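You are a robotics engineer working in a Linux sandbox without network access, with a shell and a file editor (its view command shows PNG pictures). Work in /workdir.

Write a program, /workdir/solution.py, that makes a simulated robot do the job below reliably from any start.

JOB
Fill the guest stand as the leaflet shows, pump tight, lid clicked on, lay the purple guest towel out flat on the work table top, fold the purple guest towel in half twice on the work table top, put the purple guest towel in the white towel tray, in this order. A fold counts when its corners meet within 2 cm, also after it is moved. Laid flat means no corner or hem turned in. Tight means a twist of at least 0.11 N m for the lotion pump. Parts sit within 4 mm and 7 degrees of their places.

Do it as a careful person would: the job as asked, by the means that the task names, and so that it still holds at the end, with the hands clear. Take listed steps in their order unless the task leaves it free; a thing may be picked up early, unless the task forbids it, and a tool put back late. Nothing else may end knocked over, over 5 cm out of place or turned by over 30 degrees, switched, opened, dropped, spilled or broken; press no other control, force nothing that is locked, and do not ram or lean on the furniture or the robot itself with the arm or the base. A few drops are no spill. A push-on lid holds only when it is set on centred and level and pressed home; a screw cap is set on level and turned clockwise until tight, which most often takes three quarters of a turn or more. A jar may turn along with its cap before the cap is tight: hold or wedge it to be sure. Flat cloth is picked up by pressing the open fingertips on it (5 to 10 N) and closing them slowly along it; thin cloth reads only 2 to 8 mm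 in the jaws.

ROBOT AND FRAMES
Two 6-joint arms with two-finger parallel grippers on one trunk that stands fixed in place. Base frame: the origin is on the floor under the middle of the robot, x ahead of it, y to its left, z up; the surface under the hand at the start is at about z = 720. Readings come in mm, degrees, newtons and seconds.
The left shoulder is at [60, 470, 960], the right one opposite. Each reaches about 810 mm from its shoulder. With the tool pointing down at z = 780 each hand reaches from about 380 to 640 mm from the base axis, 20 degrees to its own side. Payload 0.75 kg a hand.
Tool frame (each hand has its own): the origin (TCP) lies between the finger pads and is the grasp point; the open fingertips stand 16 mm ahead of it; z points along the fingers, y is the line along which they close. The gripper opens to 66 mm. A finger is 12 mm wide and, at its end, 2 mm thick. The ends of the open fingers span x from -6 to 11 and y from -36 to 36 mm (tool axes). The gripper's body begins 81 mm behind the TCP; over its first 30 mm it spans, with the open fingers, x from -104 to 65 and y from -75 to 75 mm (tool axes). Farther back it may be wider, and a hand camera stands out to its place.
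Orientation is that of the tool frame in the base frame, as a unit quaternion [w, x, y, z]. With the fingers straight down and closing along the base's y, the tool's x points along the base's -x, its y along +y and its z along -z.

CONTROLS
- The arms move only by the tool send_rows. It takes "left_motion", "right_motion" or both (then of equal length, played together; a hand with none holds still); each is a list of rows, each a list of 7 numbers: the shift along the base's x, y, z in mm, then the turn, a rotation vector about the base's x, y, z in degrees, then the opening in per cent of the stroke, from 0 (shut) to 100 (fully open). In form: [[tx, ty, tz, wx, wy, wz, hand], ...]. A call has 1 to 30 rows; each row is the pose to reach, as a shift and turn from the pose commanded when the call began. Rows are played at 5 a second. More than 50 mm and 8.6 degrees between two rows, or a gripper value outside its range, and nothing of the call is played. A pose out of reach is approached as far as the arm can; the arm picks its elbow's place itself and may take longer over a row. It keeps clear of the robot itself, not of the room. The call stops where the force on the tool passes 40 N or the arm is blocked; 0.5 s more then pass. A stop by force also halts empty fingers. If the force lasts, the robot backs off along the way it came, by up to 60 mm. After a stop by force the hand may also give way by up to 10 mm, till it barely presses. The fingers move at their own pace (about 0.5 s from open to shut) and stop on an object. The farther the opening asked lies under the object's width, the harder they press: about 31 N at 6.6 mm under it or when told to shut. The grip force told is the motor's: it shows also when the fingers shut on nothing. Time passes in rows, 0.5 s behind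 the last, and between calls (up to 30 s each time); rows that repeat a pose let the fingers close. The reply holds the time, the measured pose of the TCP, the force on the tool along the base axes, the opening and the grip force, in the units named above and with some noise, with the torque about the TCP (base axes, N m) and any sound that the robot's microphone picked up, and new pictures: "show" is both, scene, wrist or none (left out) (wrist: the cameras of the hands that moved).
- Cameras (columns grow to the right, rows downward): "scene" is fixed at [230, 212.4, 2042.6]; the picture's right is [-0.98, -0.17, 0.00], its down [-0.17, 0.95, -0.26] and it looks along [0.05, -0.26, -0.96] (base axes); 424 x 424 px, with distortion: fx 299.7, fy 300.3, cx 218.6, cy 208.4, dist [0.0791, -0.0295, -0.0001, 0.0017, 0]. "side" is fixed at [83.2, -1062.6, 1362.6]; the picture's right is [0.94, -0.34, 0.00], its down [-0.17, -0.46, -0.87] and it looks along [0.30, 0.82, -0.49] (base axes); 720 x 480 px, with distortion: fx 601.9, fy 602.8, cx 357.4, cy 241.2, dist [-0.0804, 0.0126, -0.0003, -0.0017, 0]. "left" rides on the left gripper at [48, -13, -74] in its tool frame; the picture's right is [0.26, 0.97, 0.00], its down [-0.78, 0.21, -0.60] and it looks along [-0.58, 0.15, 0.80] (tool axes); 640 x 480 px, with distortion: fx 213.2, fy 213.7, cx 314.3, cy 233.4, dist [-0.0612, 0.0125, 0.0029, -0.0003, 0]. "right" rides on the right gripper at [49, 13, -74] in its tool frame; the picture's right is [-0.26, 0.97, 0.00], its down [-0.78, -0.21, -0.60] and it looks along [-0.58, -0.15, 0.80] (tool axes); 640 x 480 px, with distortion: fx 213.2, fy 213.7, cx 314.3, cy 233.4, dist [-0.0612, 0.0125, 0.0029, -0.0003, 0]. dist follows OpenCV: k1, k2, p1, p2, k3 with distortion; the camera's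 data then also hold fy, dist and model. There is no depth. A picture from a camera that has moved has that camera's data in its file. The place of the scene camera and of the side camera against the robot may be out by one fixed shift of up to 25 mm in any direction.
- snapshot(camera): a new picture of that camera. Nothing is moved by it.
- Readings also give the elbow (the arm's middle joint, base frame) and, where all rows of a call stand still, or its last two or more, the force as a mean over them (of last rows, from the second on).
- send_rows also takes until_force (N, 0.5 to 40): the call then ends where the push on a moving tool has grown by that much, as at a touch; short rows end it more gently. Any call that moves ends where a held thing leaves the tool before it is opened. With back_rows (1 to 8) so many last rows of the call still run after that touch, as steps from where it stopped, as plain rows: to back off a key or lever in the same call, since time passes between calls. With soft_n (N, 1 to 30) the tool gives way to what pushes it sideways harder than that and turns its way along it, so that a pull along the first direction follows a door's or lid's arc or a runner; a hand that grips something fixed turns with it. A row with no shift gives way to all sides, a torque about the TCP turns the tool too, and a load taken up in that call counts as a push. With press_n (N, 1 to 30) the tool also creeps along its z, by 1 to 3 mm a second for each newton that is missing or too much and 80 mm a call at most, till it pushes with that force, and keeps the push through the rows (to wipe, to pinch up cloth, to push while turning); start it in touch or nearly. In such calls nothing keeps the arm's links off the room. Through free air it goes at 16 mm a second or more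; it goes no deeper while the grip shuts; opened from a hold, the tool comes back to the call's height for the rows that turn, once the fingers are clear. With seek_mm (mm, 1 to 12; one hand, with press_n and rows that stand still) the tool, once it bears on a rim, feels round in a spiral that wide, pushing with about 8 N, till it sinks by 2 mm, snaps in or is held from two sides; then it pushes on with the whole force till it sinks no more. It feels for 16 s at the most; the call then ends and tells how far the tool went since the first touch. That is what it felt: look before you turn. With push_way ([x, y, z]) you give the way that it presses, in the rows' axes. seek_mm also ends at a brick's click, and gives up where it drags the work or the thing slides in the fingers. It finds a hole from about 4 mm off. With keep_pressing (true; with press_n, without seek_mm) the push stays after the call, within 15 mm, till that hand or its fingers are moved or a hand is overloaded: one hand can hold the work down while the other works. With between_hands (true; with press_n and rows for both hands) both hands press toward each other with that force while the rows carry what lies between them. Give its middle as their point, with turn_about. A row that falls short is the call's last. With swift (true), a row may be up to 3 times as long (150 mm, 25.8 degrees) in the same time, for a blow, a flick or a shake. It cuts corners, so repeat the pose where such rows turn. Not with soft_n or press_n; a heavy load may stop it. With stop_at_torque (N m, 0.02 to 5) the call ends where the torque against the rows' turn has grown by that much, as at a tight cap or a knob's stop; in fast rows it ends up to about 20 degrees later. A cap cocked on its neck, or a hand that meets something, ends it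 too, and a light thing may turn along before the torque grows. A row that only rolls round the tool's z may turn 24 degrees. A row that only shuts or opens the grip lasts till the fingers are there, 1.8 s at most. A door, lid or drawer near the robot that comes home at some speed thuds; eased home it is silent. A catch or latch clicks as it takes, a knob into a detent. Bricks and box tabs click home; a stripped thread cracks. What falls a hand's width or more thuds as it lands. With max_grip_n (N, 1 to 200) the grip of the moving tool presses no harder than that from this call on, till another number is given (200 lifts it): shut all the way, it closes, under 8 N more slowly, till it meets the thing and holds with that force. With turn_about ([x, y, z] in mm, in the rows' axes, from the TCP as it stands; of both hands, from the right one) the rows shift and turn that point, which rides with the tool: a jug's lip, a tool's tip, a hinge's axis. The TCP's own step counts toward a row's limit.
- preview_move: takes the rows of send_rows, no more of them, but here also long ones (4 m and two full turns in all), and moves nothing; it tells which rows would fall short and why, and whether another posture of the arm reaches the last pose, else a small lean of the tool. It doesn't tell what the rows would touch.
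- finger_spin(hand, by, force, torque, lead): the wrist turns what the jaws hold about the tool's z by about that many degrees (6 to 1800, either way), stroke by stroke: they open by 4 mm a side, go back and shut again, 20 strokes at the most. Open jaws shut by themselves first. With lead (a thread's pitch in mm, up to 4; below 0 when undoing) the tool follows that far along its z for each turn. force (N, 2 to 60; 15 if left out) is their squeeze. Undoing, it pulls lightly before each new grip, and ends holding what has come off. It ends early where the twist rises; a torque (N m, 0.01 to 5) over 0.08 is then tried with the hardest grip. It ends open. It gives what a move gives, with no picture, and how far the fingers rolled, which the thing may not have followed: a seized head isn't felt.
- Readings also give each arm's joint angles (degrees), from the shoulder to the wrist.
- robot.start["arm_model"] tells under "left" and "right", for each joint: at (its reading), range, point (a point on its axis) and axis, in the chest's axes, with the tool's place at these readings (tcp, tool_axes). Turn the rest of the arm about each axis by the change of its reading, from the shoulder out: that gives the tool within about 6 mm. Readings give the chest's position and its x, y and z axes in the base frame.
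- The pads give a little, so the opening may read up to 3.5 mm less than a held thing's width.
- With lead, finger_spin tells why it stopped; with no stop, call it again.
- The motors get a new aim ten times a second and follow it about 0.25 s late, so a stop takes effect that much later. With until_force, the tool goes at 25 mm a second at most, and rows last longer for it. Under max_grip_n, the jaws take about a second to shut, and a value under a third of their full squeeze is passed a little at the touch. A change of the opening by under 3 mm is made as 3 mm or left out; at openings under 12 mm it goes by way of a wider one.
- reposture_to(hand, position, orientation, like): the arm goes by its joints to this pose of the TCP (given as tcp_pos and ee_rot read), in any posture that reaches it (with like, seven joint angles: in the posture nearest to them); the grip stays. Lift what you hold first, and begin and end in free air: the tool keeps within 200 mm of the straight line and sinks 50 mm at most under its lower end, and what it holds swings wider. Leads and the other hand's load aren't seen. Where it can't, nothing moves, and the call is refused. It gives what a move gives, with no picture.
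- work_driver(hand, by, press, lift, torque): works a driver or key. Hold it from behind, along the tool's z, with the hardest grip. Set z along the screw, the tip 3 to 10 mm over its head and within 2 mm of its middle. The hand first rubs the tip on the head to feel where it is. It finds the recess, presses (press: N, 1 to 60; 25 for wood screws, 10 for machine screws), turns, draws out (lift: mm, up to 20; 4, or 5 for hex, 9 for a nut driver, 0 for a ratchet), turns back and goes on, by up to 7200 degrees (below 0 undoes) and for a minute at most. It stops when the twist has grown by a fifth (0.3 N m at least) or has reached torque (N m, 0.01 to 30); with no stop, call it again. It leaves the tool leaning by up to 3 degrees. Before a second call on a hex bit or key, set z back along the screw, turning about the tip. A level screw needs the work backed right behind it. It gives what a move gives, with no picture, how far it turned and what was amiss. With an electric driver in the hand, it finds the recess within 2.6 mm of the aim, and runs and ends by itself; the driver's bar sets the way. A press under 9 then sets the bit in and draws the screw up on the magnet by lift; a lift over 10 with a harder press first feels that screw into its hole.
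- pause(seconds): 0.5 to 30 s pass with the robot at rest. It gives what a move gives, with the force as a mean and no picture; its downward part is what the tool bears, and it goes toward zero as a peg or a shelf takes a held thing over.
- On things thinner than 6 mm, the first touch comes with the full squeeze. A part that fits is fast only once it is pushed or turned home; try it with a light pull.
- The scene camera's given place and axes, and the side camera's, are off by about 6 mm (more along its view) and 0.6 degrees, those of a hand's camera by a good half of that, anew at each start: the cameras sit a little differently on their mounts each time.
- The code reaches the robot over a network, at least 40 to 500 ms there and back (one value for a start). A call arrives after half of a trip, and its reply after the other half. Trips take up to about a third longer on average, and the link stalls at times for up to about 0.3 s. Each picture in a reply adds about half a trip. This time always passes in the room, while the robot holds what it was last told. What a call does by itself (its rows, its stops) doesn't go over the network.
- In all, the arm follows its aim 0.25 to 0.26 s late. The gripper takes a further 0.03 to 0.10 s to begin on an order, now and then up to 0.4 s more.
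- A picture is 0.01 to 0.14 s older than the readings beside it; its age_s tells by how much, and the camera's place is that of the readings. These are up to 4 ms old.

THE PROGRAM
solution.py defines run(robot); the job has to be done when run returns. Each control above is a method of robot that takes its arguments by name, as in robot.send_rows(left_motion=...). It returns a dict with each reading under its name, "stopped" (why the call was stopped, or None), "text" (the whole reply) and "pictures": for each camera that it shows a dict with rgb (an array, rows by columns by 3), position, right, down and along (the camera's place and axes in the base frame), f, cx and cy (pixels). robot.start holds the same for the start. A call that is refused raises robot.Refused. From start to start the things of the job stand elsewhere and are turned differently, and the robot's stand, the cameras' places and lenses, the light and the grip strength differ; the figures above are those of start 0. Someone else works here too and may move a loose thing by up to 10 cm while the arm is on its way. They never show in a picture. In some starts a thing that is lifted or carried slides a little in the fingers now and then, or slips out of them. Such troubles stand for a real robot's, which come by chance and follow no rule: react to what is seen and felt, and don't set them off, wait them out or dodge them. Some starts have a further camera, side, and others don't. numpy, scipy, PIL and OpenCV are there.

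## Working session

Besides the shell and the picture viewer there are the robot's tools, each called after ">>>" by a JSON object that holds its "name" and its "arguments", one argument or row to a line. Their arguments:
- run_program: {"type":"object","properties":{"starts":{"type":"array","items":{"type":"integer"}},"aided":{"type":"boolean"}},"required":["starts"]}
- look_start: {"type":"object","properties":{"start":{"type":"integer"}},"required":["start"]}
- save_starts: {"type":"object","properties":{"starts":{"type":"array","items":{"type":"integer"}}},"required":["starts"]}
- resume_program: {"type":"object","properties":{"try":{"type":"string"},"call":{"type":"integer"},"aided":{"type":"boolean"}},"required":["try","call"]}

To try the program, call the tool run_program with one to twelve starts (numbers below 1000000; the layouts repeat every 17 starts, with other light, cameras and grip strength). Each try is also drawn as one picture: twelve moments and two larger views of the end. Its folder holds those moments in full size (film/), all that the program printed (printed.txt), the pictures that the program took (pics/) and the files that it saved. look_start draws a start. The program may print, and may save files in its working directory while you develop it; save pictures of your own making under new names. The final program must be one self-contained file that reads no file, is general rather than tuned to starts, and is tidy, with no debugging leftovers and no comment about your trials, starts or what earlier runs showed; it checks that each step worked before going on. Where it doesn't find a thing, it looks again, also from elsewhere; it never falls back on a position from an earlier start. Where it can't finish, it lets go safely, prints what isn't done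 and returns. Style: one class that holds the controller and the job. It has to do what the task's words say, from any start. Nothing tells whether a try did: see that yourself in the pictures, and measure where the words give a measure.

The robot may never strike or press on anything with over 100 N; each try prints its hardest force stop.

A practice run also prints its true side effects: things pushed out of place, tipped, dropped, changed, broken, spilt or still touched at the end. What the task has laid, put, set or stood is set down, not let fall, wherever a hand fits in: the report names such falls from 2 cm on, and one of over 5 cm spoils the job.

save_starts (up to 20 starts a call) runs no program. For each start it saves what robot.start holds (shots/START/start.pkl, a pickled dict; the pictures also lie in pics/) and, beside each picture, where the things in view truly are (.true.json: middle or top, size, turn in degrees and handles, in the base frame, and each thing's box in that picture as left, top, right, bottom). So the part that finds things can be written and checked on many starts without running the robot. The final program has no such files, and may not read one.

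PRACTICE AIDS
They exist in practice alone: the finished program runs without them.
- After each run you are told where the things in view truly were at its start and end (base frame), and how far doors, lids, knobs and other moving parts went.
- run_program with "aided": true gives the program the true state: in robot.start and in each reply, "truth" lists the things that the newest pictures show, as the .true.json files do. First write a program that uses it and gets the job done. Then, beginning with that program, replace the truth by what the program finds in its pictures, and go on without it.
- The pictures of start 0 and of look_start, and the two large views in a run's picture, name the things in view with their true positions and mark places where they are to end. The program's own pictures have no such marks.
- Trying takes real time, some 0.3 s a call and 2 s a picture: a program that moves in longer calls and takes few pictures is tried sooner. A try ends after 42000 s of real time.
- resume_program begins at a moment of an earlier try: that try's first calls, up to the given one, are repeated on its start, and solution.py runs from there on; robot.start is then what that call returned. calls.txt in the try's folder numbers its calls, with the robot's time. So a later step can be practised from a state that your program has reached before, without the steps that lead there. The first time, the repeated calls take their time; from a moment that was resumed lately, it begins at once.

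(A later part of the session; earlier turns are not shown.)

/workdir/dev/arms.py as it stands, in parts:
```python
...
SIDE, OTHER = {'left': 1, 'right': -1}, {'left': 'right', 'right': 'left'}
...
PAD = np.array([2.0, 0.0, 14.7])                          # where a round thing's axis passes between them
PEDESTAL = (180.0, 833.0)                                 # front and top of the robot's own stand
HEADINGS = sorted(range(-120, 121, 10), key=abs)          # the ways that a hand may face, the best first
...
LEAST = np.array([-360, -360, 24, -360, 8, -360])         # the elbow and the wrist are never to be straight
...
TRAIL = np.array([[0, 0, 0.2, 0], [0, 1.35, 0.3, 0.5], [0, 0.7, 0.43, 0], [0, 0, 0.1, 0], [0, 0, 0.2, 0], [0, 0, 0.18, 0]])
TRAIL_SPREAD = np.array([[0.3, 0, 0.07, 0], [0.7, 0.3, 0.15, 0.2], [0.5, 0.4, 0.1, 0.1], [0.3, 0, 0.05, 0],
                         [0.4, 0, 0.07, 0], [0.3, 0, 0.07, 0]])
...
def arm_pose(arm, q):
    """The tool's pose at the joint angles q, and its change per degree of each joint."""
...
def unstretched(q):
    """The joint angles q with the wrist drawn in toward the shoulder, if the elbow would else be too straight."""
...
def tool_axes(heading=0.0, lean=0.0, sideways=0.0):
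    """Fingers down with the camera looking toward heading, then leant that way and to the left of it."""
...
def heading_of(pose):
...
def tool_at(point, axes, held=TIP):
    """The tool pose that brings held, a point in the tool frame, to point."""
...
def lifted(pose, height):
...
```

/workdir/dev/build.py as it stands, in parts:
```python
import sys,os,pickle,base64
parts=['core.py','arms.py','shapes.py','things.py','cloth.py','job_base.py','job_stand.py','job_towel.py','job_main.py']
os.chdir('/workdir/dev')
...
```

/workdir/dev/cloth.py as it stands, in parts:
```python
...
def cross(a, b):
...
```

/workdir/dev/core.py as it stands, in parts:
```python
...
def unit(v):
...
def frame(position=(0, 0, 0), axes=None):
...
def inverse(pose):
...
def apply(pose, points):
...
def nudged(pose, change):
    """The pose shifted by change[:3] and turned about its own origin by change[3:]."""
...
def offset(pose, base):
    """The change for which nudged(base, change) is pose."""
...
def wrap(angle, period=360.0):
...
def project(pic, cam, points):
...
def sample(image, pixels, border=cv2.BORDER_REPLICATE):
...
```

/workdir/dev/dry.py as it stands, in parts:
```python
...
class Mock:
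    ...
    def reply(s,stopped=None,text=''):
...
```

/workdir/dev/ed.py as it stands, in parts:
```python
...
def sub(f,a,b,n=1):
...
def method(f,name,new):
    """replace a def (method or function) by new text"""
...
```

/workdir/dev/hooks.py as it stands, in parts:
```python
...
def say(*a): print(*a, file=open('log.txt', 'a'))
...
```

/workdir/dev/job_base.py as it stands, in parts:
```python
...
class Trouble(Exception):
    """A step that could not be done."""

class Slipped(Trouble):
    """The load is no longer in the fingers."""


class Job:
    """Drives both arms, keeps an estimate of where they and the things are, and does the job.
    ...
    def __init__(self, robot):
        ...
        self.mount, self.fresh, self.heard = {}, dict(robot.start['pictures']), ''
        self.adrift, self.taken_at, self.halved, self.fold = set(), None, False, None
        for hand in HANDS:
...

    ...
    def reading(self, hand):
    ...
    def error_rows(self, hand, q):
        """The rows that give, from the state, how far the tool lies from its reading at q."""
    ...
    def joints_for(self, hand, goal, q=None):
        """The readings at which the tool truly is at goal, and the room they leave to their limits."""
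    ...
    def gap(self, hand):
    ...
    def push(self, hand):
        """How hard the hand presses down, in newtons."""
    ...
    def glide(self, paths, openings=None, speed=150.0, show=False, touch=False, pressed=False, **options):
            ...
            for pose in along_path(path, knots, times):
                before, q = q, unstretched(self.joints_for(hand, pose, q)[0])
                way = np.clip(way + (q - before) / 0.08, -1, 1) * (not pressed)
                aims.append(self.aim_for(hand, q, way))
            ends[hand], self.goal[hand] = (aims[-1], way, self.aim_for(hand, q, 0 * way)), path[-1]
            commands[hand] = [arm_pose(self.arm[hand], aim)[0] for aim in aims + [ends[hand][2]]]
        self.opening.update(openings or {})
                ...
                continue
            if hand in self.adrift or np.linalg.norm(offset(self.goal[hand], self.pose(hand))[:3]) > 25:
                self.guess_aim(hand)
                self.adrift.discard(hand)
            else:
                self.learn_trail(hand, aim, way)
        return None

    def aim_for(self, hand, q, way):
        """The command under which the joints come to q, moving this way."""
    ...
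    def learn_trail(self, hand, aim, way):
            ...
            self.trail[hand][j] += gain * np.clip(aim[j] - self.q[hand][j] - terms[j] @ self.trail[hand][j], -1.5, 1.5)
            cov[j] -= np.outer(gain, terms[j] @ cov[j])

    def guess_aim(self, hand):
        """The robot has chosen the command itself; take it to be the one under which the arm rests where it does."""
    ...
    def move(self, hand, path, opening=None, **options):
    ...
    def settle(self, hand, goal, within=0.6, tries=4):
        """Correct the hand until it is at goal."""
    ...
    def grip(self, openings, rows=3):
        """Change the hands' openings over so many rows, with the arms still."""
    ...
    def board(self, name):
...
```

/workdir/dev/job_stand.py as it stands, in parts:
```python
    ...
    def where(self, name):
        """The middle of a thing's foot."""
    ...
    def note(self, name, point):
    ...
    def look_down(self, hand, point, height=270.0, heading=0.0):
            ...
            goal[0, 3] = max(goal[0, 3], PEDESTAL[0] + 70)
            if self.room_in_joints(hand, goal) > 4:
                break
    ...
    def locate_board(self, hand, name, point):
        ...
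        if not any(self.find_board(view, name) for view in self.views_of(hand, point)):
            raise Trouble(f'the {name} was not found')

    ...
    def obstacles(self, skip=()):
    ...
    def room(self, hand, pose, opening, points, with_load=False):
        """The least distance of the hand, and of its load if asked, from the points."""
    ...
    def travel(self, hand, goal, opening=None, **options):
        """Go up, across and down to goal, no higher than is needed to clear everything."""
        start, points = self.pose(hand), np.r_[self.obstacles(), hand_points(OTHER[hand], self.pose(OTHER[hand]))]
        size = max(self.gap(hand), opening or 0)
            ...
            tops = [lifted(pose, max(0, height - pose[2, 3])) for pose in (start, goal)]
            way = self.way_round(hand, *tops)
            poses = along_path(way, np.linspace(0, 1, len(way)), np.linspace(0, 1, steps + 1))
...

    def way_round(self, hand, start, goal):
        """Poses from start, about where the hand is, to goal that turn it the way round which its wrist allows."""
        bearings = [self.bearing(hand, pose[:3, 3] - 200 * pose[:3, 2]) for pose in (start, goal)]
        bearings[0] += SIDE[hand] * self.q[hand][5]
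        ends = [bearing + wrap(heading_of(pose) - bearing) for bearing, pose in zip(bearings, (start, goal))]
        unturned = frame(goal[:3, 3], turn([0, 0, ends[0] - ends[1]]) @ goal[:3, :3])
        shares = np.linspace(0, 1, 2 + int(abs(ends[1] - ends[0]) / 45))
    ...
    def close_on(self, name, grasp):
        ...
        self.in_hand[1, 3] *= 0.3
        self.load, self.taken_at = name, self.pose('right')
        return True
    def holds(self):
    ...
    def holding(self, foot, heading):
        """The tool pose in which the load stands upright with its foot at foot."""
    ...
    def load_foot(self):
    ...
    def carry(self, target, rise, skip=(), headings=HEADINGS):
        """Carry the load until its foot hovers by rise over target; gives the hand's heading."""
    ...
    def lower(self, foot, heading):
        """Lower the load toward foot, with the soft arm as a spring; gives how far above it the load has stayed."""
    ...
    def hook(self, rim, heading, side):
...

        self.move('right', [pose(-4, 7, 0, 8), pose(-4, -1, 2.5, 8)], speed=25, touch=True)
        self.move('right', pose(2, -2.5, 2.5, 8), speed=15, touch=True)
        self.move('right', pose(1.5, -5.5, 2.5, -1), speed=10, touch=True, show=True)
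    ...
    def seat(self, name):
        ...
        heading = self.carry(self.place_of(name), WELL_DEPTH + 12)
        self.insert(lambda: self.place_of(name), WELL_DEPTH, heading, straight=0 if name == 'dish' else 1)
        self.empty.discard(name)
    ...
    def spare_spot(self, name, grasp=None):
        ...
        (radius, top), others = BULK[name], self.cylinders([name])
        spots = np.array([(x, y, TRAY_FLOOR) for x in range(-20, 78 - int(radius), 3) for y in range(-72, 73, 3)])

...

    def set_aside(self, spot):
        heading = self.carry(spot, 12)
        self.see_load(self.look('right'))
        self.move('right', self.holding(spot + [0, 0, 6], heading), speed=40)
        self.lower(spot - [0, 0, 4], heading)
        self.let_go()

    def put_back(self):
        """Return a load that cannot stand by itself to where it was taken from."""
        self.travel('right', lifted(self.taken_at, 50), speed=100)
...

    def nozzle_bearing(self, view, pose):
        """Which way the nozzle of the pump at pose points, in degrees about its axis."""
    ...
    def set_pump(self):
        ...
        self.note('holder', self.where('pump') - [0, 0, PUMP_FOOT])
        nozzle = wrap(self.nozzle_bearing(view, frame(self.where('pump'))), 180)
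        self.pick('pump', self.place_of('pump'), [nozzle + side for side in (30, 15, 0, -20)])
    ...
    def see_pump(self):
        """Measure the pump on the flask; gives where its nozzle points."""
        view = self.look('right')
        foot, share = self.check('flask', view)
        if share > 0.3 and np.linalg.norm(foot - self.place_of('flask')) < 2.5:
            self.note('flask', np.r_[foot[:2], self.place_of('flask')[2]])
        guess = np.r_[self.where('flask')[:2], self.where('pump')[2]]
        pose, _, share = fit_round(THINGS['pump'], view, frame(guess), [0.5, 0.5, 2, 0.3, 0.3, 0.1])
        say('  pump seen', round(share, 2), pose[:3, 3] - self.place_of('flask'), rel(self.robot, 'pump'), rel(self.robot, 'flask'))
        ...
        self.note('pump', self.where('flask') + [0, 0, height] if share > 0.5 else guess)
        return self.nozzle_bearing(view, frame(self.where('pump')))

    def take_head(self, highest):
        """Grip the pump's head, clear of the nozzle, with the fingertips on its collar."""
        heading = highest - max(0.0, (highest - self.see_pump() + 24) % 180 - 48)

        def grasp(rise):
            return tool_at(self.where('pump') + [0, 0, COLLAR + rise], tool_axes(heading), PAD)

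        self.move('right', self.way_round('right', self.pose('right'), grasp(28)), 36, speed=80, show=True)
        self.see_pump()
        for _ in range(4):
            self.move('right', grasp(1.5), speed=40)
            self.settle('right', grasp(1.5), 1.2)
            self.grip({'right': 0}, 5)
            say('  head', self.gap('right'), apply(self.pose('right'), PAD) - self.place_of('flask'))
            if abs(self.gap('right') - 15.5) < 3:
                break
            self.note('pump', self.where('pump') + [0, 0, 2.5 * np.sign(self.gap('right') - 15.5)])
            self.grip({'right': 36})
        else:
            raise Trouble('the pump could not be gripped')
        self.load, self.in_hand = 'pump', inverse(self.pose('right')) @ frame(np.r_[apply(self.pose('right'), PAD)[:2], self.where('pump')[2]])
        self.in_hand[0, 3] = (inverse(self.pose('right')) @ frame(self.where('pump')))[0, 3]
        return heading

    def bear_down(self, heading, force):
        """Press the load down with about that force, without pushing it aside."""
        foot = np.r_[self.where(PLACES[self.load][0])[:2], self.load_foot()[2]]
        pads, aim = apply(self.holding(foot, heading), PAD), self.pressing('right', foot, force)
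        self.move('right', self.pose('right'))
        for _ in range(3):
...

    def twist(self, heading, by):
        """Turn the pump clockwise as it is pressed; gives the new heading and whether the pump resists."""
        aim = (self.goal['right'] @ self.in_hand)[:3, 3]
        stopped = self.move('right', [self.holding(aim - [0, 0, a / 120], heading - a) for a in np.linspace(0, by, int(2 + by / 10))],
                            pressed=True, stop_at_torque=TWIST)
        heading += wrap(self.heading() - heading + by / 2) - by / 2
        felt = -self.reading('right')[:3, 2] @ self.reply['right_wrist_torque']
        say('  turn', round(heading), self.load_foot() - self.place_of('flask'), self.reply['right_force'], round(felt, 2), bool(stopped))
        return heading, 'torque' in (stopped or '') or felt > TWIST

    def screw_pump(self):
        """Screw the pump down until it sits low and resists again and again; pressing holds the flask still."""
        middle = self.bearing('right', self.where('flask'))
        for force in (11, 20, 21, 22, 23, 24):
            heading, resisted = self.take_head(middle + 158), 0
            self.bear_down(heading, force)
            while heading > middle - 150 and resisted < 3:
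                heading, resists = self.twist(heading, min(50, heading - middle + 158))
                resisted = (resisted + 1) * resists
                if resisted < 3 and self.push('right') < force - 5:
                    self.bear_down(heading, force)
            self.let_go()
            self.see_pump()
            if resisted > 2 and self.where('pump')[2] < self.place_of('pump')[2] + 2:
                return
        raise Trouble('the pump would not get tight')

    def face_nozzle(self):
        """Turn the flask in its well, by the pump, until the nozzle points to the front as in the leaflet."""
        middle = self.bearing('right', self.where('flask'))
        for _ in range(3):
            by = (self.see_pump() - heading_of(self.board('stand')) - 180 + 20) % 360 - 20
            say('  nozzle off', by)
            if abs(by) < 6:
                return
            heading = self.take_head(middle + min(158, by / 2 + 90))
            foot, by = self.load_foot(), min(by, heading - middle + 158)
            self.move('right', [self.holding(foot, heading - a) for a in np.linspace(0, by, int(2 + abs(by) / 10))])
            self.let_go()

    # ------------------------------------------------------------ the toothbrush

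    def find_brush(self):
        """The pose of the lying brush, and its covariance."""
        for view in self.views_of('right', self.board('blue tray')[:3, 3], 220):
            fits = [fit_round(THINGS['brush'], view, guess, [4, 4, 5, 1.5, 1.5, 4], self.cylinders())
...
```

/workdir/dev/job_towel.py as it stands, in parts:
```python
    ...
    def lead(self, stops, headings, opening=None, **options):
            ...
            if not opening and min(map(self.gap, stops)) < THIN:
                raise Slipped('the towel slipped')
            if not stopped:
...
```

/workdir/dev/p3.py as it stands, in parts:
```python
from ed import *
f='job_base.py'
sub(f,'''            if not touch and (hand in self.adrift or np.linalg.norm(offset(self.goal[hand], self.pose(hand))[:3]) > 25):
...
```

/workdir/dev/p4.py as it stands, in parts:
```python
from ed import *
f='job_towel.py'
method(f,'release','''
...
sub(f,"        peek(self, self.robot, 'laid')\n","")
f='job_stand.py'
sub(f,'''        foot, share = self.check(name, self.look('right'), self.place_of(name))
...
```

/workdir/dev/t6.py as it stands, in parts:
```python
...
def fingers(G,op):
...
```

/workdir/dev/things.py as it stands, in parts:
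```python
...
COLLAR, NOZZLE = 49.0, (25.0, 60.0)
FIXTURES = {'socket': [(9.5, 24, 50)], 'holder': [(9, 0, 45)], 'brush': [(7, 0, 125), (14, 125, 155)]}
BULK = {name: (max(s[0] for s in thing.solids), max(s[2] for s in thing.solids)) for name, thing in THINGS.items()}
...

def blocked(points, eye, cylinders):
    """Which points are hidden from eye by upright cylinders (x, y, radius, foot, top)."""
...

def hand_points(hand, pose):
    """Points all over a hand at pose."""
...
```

```bash
cd /workdir/dev; mkdir -p ../v/bak10; cp core.py arms.py shapes.py things.py cloth.py job_*.py ../v/bak10/; cat > /tmp/p1.py <<'E'
from ed import *
# ---- arms
method('arms.py','unstretched','''
def within_range(arm, q):
    """The joint angles q kept off their limits; where the elbow would be too straight, the wrist is drawn in toward the shoulder."""
    return np.clip(q + max(0.0, LEAST[2] - q[2]) * np.array([0, -0.5, 1, 0, -0.5, 0]), *(arm['range'] + [0.5, -1]).T)


def forearm(arm, pose):
    """Points along the forearm's axis, with the tool at pose."""
    wrist, shoulder = apply(pose, WRIST), arm['points'][1]
    half = (wrist - shoulder) / 2
    up = unit(np.cross(half, np.cross([0, 0, 1], half)))
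    return np.linspace(wrist, shoulder + half + up * np.sqrt(max(0.0, LINK ** 2 - half @ half)), 12)


def arm_points(hand, arm, pose):
    """Points all round a hand at pose and its forearm, with room to spare."""
    shares = np.array(np.meshgrid(*[(0, 0.5, 1)] * 3)).reshape(3, -1).T
    boxes = [low - 12 + shares * (high - low + 24) for low, high in hand_boxes(hand, 30)[:10]]
    return np.concatenate([apply(pose, np.concatenate(boxes))] + [forearm(arm, pose) + 55 * way for way in np.r_[np.eye(3), -np.eye(3)]])
''')
sub('arms.py',"PEDESTAL = (","WRIST, LINK = np.array([0, 0, -200.0]), 303.0             # the wrist's joint in the tool frame; length of upper arm and forearm\nPEDESTAL = (")
import re
f='core.py' if 'def hand_points' in open('core.py').read() else 'things.py'
method(f,'hand_points','')
# ---- base
sub('job_base.py',"q, unstretched(self.joints_for(hand, pose, q)[0])","q, within_range(self.arm[hand], self.joints_for(hand, pose, q)[0])")
method('job_base.py','pose','''
    def pose(self, hand, q=None):
        """Where the tool truly is, now or at the readings q."""
        q = self.q[hand] if q is None else q
        return nudged(arm_pose(self.arm[hand], q)[0], self.error_rows(hand, q) @ self.state)
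''')
sub('job_base.py',"""            ends[hand], self.goal[hand] = (aims[-1], way, self.aim_for(hand, q, 0 * way)), path[-1]
""","""            ends[hand], self.goal[hand] = (aims[-1], way, self.aim_for(hand, q, 0 * way)), self.pose(hand, q)
""")
sub('job_base.py',"""            if hand in self.adrift or np.linalg.norm(offset(self.goal[hand], self.pose(hand))[:3]) > 25:
                self.guess_aim(hand)
                self.adrift.discard(hand)
            else:
                self.learn_trail(hand, aim, way)
""","""            miss = np.inf if hand in self.adrift else np.linalg.norm(offset(self.goal[hand], self.pose(hand))[:3])
            self.adrift.discard(hand)
            if miss < 14:
                self.learn_trail(hand, aim, way)
            if miss > 7:
                self.guess_aim(hand)
""")
sub('job_base.py',"""            cov[j] -= np.outer(gain, terms[j] @ cov[j])
""","""            cov[j] -= np.outer(gain, terms[j] @ cov[j])
        self.trail[hand][:, 1:] = np.clip(self.trail[hand], TRAIL - 3 * TRAIL_SPREAD, TRAIL + 3 * TRAIL_SPREAD)[:, 1:]
""")
sub('job_base.py','''class Slipped(Trouble):
    """The load is no longer in the fingers."""


''','')
sub('job_towel.py',"raise Slipped(","raise Trouble(")
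# ---- travel
method('job_stand.py','room_in_joints','''
    def joints_at(self, hand, goal):
        """Like joints_for, but in the arm's usual posture whatever its present one."""
        bearing, side = self.bearing(hand, apply(goal, WRIST)), -SIDE[hand]
        return self.joints_for(hand, goal, np.array([side * bearing, 25, 80, 0, 70, side * wrap(bearing - heading_of(goal))]))

    def room_in_joints(self, hand, goal):
        """How far, in degrees, the joints stay from their limits with the tool at goal; negative if out of reach."""
        return self.joints_at(hand, goal)[1]
''')
method('job_stand.py','travel','''
    def other_arm(self, hand):
        return arm_points(OTHER[hand], self.arm[OTHER[hand]], self.pose(OTHER[hand]))

    def travel(self, hand, goal, opening=None, **options):
        """Go up, across and down to goal, no higher than is needed to clear everything."""
        start, points = self.pose(hand), np.r_[self.obstacles(), self.other_arm(hand)]
        size, lowest, ways = max(self.gap(hand), opening or 0), min(start[2, 3], goal[2, 3]), []
        for height in np.arange(lowest, max(lowest + 1, 1060), 8.0):
            way = self.way_round(hand, *[lifted(pose, max(0, height - pose[2, 3])) for pose in (start, goal)])
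            ways.append((min(min(self.room(hand, pose, size, points, True), pose[2, 3] - lowest + 12) for pose in way), way))
            if ways[-1][0] > 9:
                break
        stopped = self.move(hand, max(ways, key=lambda way: round(way[0]))[1] + [goal], opening, **options)
        if stopped:
            self.move(hand, lifted(self.pose(hand), 30), until_force=20)
            raise Trouble(f'the {hand} arm was stopped: {stopped}')
''')
method('job_stand.py','way_round','''
    def way_round(self, hand, start, goal):
        """Poses from start, about where the hand is, to goal, along which the joints turn evenly and so stay in range."""
        first, last = (within_range(self.arm[hand], q) for q, _ in (self.joints_for(hand, start), self.joints_at(hand, goal)))
        return [self.pose(hand, q) for q in np.linspace(first, last, int(2 + np.abs((last - first) / [2, 2, 3, 6, 4, 9]).max()))]
''')
# ---- nozzle
method('job_stand.py','nozzle_bearing','')
sub('things.py',"def blocked(",'''def nozzle_votes(view, foot):
    """For each of BEARINGS, how much the view shows a gold bar with two edges that way from the head of the pump at foot."""
    out = np.c_[np.cos(np.radians(BEARINGS)), np.sin(np.radians(BEARINGS)), 0 * BEARINGS][:, None]
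    axis = foot + [0, 0, NOZZLE[1]] + np.arange(10, NOZZLE[0])[:, None] * out
    across = unit(np.cross(out, axis - view.cam[:3, 3]))
    pixels = project(view.pic, view.cam, np.array([axis + side * across for side in np.arange(-4.5, 5)]))
    lab = sample(view.lab, pixels)
    crosswise, lengthwise = (np.linalg.norm(np.gradient(lab, axis=k), axis=-1) for k in (0, 2))
    edges = ((crosswise - lengthwise) / (crosswise + lengthwise + 6) * (1 - sample(view.hidden, pixels))).mean(2)
    gold = np.clip((lab[3:7, ..., 2].mean(0) - 5) / 10, 0, 1).mean(1)
    return gaussian_filter1d(np.minimum(edges[:4].max(0), edges[6:].max(0)) + 0.3 * gold, 1.2, mode='wrap')


def blocked(''')
sub('things.py',"FIXTURES = ","BEARINGS = np.arange(-180, 180, 2.0)\nFIXTURES = ")
sub('job_stand.py',"wrap(self.nozzle_bearing(view, frame(self.where('pump'))), 180)","wrap(BEARINGS[nozzle_votes(view, self.where('pump')).argmax()], 180)")
sub('job_stand.py',"return self.nozzle_bearing(view, frame(self.where('pump')))","return nozzle_votes(view, self.where('pump'))")
sub('job_stand.py','gives where its nozzle points."""','gives the votes for where its nozzle points."""')
method('job_stand.py','take_head','''
    def take_head(self, highest):
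        """Grip the pump's head, clear of the nozzle, with the fingertips on its collar; gives the hand's heading and the nozzle's."""
        def grasp(rise):
            return tool_at(self.where('pump') + [0, 0, COLLAR + rise], tool_axes(heading), PAD)

        votes = self.see_pump()
        for _ in range(6):
            nozzle = BEARINGS[votes.argmax()]
            heading = highest - max(0.0, (highest - nozzle + 24) % 180 - 48)
            self.move('right', self.way_round('right', self.pose('right'), grasp(28)), 44, speed=80, show=True)
            votes = votes + self.see_pump()
            if abs(wrap(BEARINGS[votes.argmax()] - heading, 180)) > 33:
                continue
            self.move('right', grasp(1.5), 36, speed=40)
            if self.pose('right')[2, 3] < grasp(7)[2, 3]:
                self.settle('right', grasp(1.5), 1.2, 2)
                self.grip({'right': 0}, 5)
                say('  head', self.gap('right'), apply(self.pose('right'), PAD) - self.place_of('flask'), BEARINGS[votes.argmax()])
                if abs(self.gap('right') - 15.5) < 3:
                    self.load, self.in_hand = 'pump', inverse(self.pose('right')) @ frame(self.where('pump'))
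                    self.in_hand[1, 3] = 0
                    return heading, BEARINGS[votes.argmax()]
                self.note('pump', self.where('pump') + [0, 0, 2.5 * np.sign(self.gap('right') - 15.5)])
                self.grip({'right': 36})
            self.move('right', lifted(self.pose('right'), 28), speed=60, show=True)
            votes = self.see_pump()
        raise Trouble('the pump could not be gripped')
''')
method('job_stand.py','twist','''
    def twist(self, heading, by):
        """Turn the pump clockwise as it is pressed; gives the new heading and how surely the pump resists, from 0 to 1."""
        aim = (self.goal['right'] @ self.in_hand)[:3, 3]
        stopped = self.move('right', [self.holding(aim - [0, 0, a / 120], heading - a) for a in np.linspace(0, by, int(2 + by / 10))],
                            pressed=True, stop_at_torque=TWIST)
        heading += wrap(self.heading() - heading + by / 2) - by / 2
        felt = -self.reading('right')[:3, 2] @ self.reply['right_wrist_torque']
        say('  turn', round(heading), self.load_foot() - self.place_of('flask'), self.reply['right_force'], round(felt, 2), bool(stopped))
        return heading, 1.0 if 'torque' in (stopped or '') else np.interp(felt, [0.13, 0.15, 0.25], [0, 0.34, 1])
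''')
method('job_stand.py','screw_pump','''
    def screw_pump(self):
        """Screw the pump down until it sits low and resists; pressing holds the flask still.

        Once it resists the turns are kept short, since a head that slips in the fingers rolls out of them."""
        middle = self.bearing('right', self.where('flask'))
        for stroke_count, force in enumerate((11, 19, 20, 22, 24, 25)):
            heading, resisted = self.take_head(middle + 158)[0], 0.0
            self.bear_down(heading, force)
            while heading > middle - (158 if resisted else 135) and resisted < 1:
                if not self.holds() or np.linalg.norm((self.load_foot() - self.where('flask'))[:2]) > 7:
                    break
                heading, resists = self.twist(heading, 15 if resisted else min(50, heading - middle + 145))
                resisted = (resisted + resists) * (resists > 0)
                if resisted < 1 and self.holds() and self.push('right') < force - 5:
                    self.bear_down(heading, force)
            self.let_go()
            self.see_pump()
            if resisted >= 1 and (stroke_count > 2 or self.where('pump')[2] < self.place_of('pump')[2] + 2.5):
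                return self.confirm('flask')
        raise Trouble('the pump would not get tight')
''')
method('job_stand.py','face_nozzle','''
    def face_nozzle(self):
        """Turn the flask in its well, clockwise by the pump, until the nozzle points to the front as in the leaflet."""
        def turn_from(nozzle):
            return (nozzle - heading_of(self.board('stand')) - 180 + 25) % 360 - 25

        middle = self.bearing('right', self.where('flask'))
        for within in (5, 6, 8, 12, 20):
            by = turn_from(BEARINGS[self.see_pump().argmax()])
            say('  nozzle off', by)
            if abs(by) < within:
                return
            heading, nozzle = self.take_head(middle + min(158, by / 2 + 90))
            foot, by = self.load_foot(), min(turn_from(nozzle) + 2, heading - middle + 160)
            self.move('right', [self.holding(foot, heading - a) for a in np.linspace(0, by, int(2 + abs(by) / 10))], touch=True)
            self.let_go()
        print('The nozzle may not point to the front.')
''')
sub('job_stand.py',"""        if share > 0.3 and np.linalg.norm(foot - self.place_of('flask')) < 2.5:
            self.note('flask', np.r_[foot[:2], self.place_of('flask')[2]])
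""","""        if share > 0.3 and np.linalg.norm(foot - self.place_of('flask')) < 2.5:
            self.note('flask', np.r_[foot[:2], self.place_of('flask')[2]])
        say('  flask seen', round(share, 2))
""")
# ---- hook, aside
sub('job_stand.py',"pose(-4, -1, 2.5, 8)]","pose(-4, -1, 1, 8)]")
sub('job_stand.py',"pose(2, -2.5, 2.5, 8)","pose(2.5, -2, 1.5, 8)")
sub('job_stand.py',"straight=0 if name == 'dish' else 1)","straight={'dish': 0, 'pot': 4}.get(name, 2))")
sub('job_stand.py',"range(-20, 78 - int(radius), 3)","range(-20, 73 - int(radius), 3)")
method('job_stand.py','set_aside','''
    def set_aside(self, spot):
        """Set the load down on spot as it was when it was taken; if it has tipped since, that levels it."""
        self.in_hand = self.as_taken
        heading = self.carry(spot, 16)
        self.settle('right', self.holding(spot + [0, 0, 8], heading), 2, 2)
        self.lower(self.pressing('right', spot, 3), heading)
        self.let_go()
''')
sub('job_stand.py',"self.load, self.taken_at = name, self.pose('right')","self.load, self.taken_at, self.as_taken = name, self.pose('right'), self.in_hand")
sub('job_base.py',"self.adrift, self.taken_at, self.halved, self.fold = set(), None, False, None","self.adrift, self.taken_at, self.as_taken, self.halved, self.fold = set(), None, None, False, None")
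E
PYTHONPATH=. python /tmp/p1.py; head -22 core.py; grep -n "hand_points\|apply(pose, \[0, 0, -200\])\|200 \*" *.py | grep -v "^lib\|^t[0-9]\|^e[0-9]"; cat dry.sh; cat dry.py
```

```text
from itertools import combinations
from types import SimpleNamespace

import cv2
import numpy as np
from scipy.spatial.transform import Rotation
from scipy.stats import theilslopes


# ---------------------------------------------------------------- geometry

def unit(v):
    v = np.asarray(v, float)
    return v / np.maximum(np.linalg.norm(v, axis=-1, keepdims=True), 1e-9)


def turn(vector):
    """Rotation matrix of a rotation vector given in degrees."""
    return cv2.Rodrigues(np.radians(np.asarray(vector, float)))[0]


def turn_of(matrix):
job_towel.py:69:            if self.reach(hand, apply(pose, [0, 0, -200])) < 610 and room_between(hand_boxes(hand, opening), lifted(pose, 5), points) > room \
job_towel.py:119:            other = hand_points(OTHER[hand], self.pose(OTHER[hand]))
job_towel.py:172:                taken = np.concatenate([hand_points('left', lifted(first, up)) for up in (-60, 0, 40)]) - [0, 15, 0]
job_towel.py:430:        way = max((sign * tray[:2, k] for sign in (1, -1) for k in (0, 1)), key=lambda way: way @ (tray[:2, 3] - fold + 200 * outward))
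p1.py:89:        way = max((sign * tray[:2, k] for sign in (1, -1) for k in (0, 1)), key=lambda way: way @ (tray[:2, 3] - fold + 200 * outward))
export OMP_NUM_THREADS=1 OPENBLAS_NUM_THREADS=1; python dry.py 0 1 2 3 4 5 6 7 8 > /tmp/a.txt 2>&1 &
python dry.py 9 10 11 12 13 14 15 16 > /tmp/b.txt 2>&1; wait; cat /tmp/a.txt /tmp/b.txt
"""kinematic dry run of the stand steps: python dry.py starts..."""
from lg import *
import lib,sys,time,os; VERB=os.environ.get('V','').split()
lib.say=lambda *a:None; lib.rel=lambda *a:''; lib.extra=lambda r:''; lib.TRAIL[:]=0; lib.TRAIL_SPREAD[:]=0
lib.fit_round=lambda thing,view,pose,spread,*a,**k:(pose,np.eye(6),1.0); lib.tint_share=lambda *a:1
np.set_printoptions(suppress=True,precision=0,linewidth=200)
class Mock:
    class Refused(Exception): pass
    def __init__(s,start):
        s.start=start; s.r=dict(start); s.arm={h:arm_of(start,h) for h in HANDS}; s.q={h:s.arm[h]['at'] for h in HANDS}; s.log=[]; s.trace=[]; s.width=0; s.turned=0; s.t=0
    def reply(s,stopped=None,text=''):
        r=dict(s.r); r['stopped']=stopped; r['text']=text; r['pictures']={}; s.log.append(1); r['time']=s.t
        for h in HANDS:
            T=arm_pose(s.arm[h],s.q[h])[0]; x,y,z,w=Rotation.from_matrix(T[:3,:3]).as_quat(); r[h+'_tcp_pos']=list(T[:3,3]); r[h+'_ee_rot']=[w,x,y,z]; r[h+'_joint angles']=list(np.insert(s.q[h],2,0))
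        return r
    def send_rows(s,**k):
        J=s.J
        for h in HANDS:
            m=k.get(h+'_motion')
            if m is None: continue
            assert 1<=len(m)<=30 and all(0<=a[6]<=100 for a in m); T0=arm_pose(s.arm[h],s.q[h])[0]; last=T0
            for a in m:
                T=nudged(T0,np.array(a[:6])); d=offset(T,last); assert np.linalg.norm(d[:3])<=50 and np.linalg.norm(d[3:])<=8.6,d; last=T
                s.q[h],room=arm_joints(s.arm[h],T,s.q[h])
                if h=='right': s.trace.append([*s.q[h],room,J.room(h,T,max(a[6]*.66,s.width if J.load else 0),J.obstacles(s.skip)),np.degrees(np.arccos(-T[2,2].clip(-1,1))),*T[:3,3],heading_of(T)])
            s.r[h+'_opening']=max(m[-1][6]*.66,s.width)
        s.t+=len(m)/5+.8
        return s.reply(*(('sank','heard: snap') if 'seek_mm' in k else ()))
def dry(st,shift={},stop=None):
    J0,T=shot(st); m=Mock(J0.robot.start); J=m.J=J0; J.robot=m
    for b in ('stand','blue tray'):
        t=T[NAMES[b]]; J.state[J.part[b]]=np.add([*t['centre'][:2],t['yaw']+90],shift.get(b,0)); J.known.add(b)
    for n in ('mug','flask','pump','pot','dish','lid','soap'):
        t=T[NAMES[n]]; J.note(n,np.array([*t['centre'][:2],t['foot_top_z'][0]])+shift.get(n,0))
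    J.note('socket', apply(J.board('stand'), SOCKET * [1, 1, 0])); J.note('holder', J.where('pump') - [0, 0, PUMP_FOOT])
    t=T[NAMES['brush']]; lying=frame([*t['centre'][:2],740],turn([0,0,t['yaw']-90])@turn([0,90,0]))@frame([0,0,-77])
    J.look=lambda h:SimpleNamespace(covered=None); J.find_brush=lambda:(J.look_down('right',J.board('blue tray')[:3,3],220) and lying,np.eye(6))
    def search(n,v,p,s): J.note(n,p); return True
    J.search=search; J.nozzle_bearing=lambda *a:176.0; B=iter([-60,-90,-90]); lib.fit_brush_head=lambda *a:(np.zeros(2),next(B),1)
    lower=J.lower
    def low(foot,heading,*a): return lower(foot,heading,*a)
    J.bear_down=lambda *a,**k:None
    def screw():
        mid=J.bearing('right',J.where('flask')); h=J.take_head(mid+158); J.twist(h,h-mid+158); J.let_go()
    out=[]; pick,pb=J.pick,J.brush_grasp
    def pk(n,*a): m.width=THINGS[n].grip[0]-1.5; m.skip=m.skip+[n]; return pick(n,*a)
    def bg(*a): m.width=10.5; return pb(*a)
    J.pick,J.brush_grasp=pk,bg
    for nm,w,skip,f,*a in (('mug',49.5,['mug'],J.seat,'mug'),('flask',40.5,['flask'],J.seat,'flask'),('pump',25,['pump','holder','flask'],J.set_pump),('screw',15.5,['pump','flask'],screw),('park',11.5,['lid'],J.park,'lid'),('brush',10.5,['brush'],J.stand_brush),('brist',5,['brush'],J.face_bristles),('pot',44.5,['pot'],J.seat,'pot'),('dish',56.5,['dish'],J.seat,'dish'),('lid',11.5,['lid','pot'],J.close_pot),('soap',41.5,['soap','dish'],J.lay_soap)):
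        m.trace=[]; m.width=w; m.skip=skip; t0=time.process_time(); s0=m.t
        if nm==stop: return J
        try: f(*a)
        except Trouble as e: out.append(f'{nm} FAIL {e}'); J.load=None; break
        tr=np.array(m.trace); bad=[f'{k}{v:.0f}' for k,v,b in (('p',tr[:,4].min(),tr[:,4].min()<18),('j4=',np.abs(tr[:,3]).max(),np.abs(tr[:,3]).max()>50),('lim',tr[:,6].min(),tr[:,6].min()<3),('clr',tr[:,7].min(),tr[:,7].min()<3),('L',tr[-1,8],tr[-1,8]>4),('cpu',time.process_time()-t0,time.process_time()-t0>6)) if b]
        if VERB and nm in VERB: print(' ',nm,'minp',tr[tr[:,4].argmin()],'\n     minclr',tr[tr[:,7].argmin()])
        if bad: out.append(nm+':'+','.join(bad))
    print(st,round(m.t),' | '.join(out),flush=True)
if __name__=='__main__':
    for st in sys.argv[1:] or range(17): dry(int(st))
```

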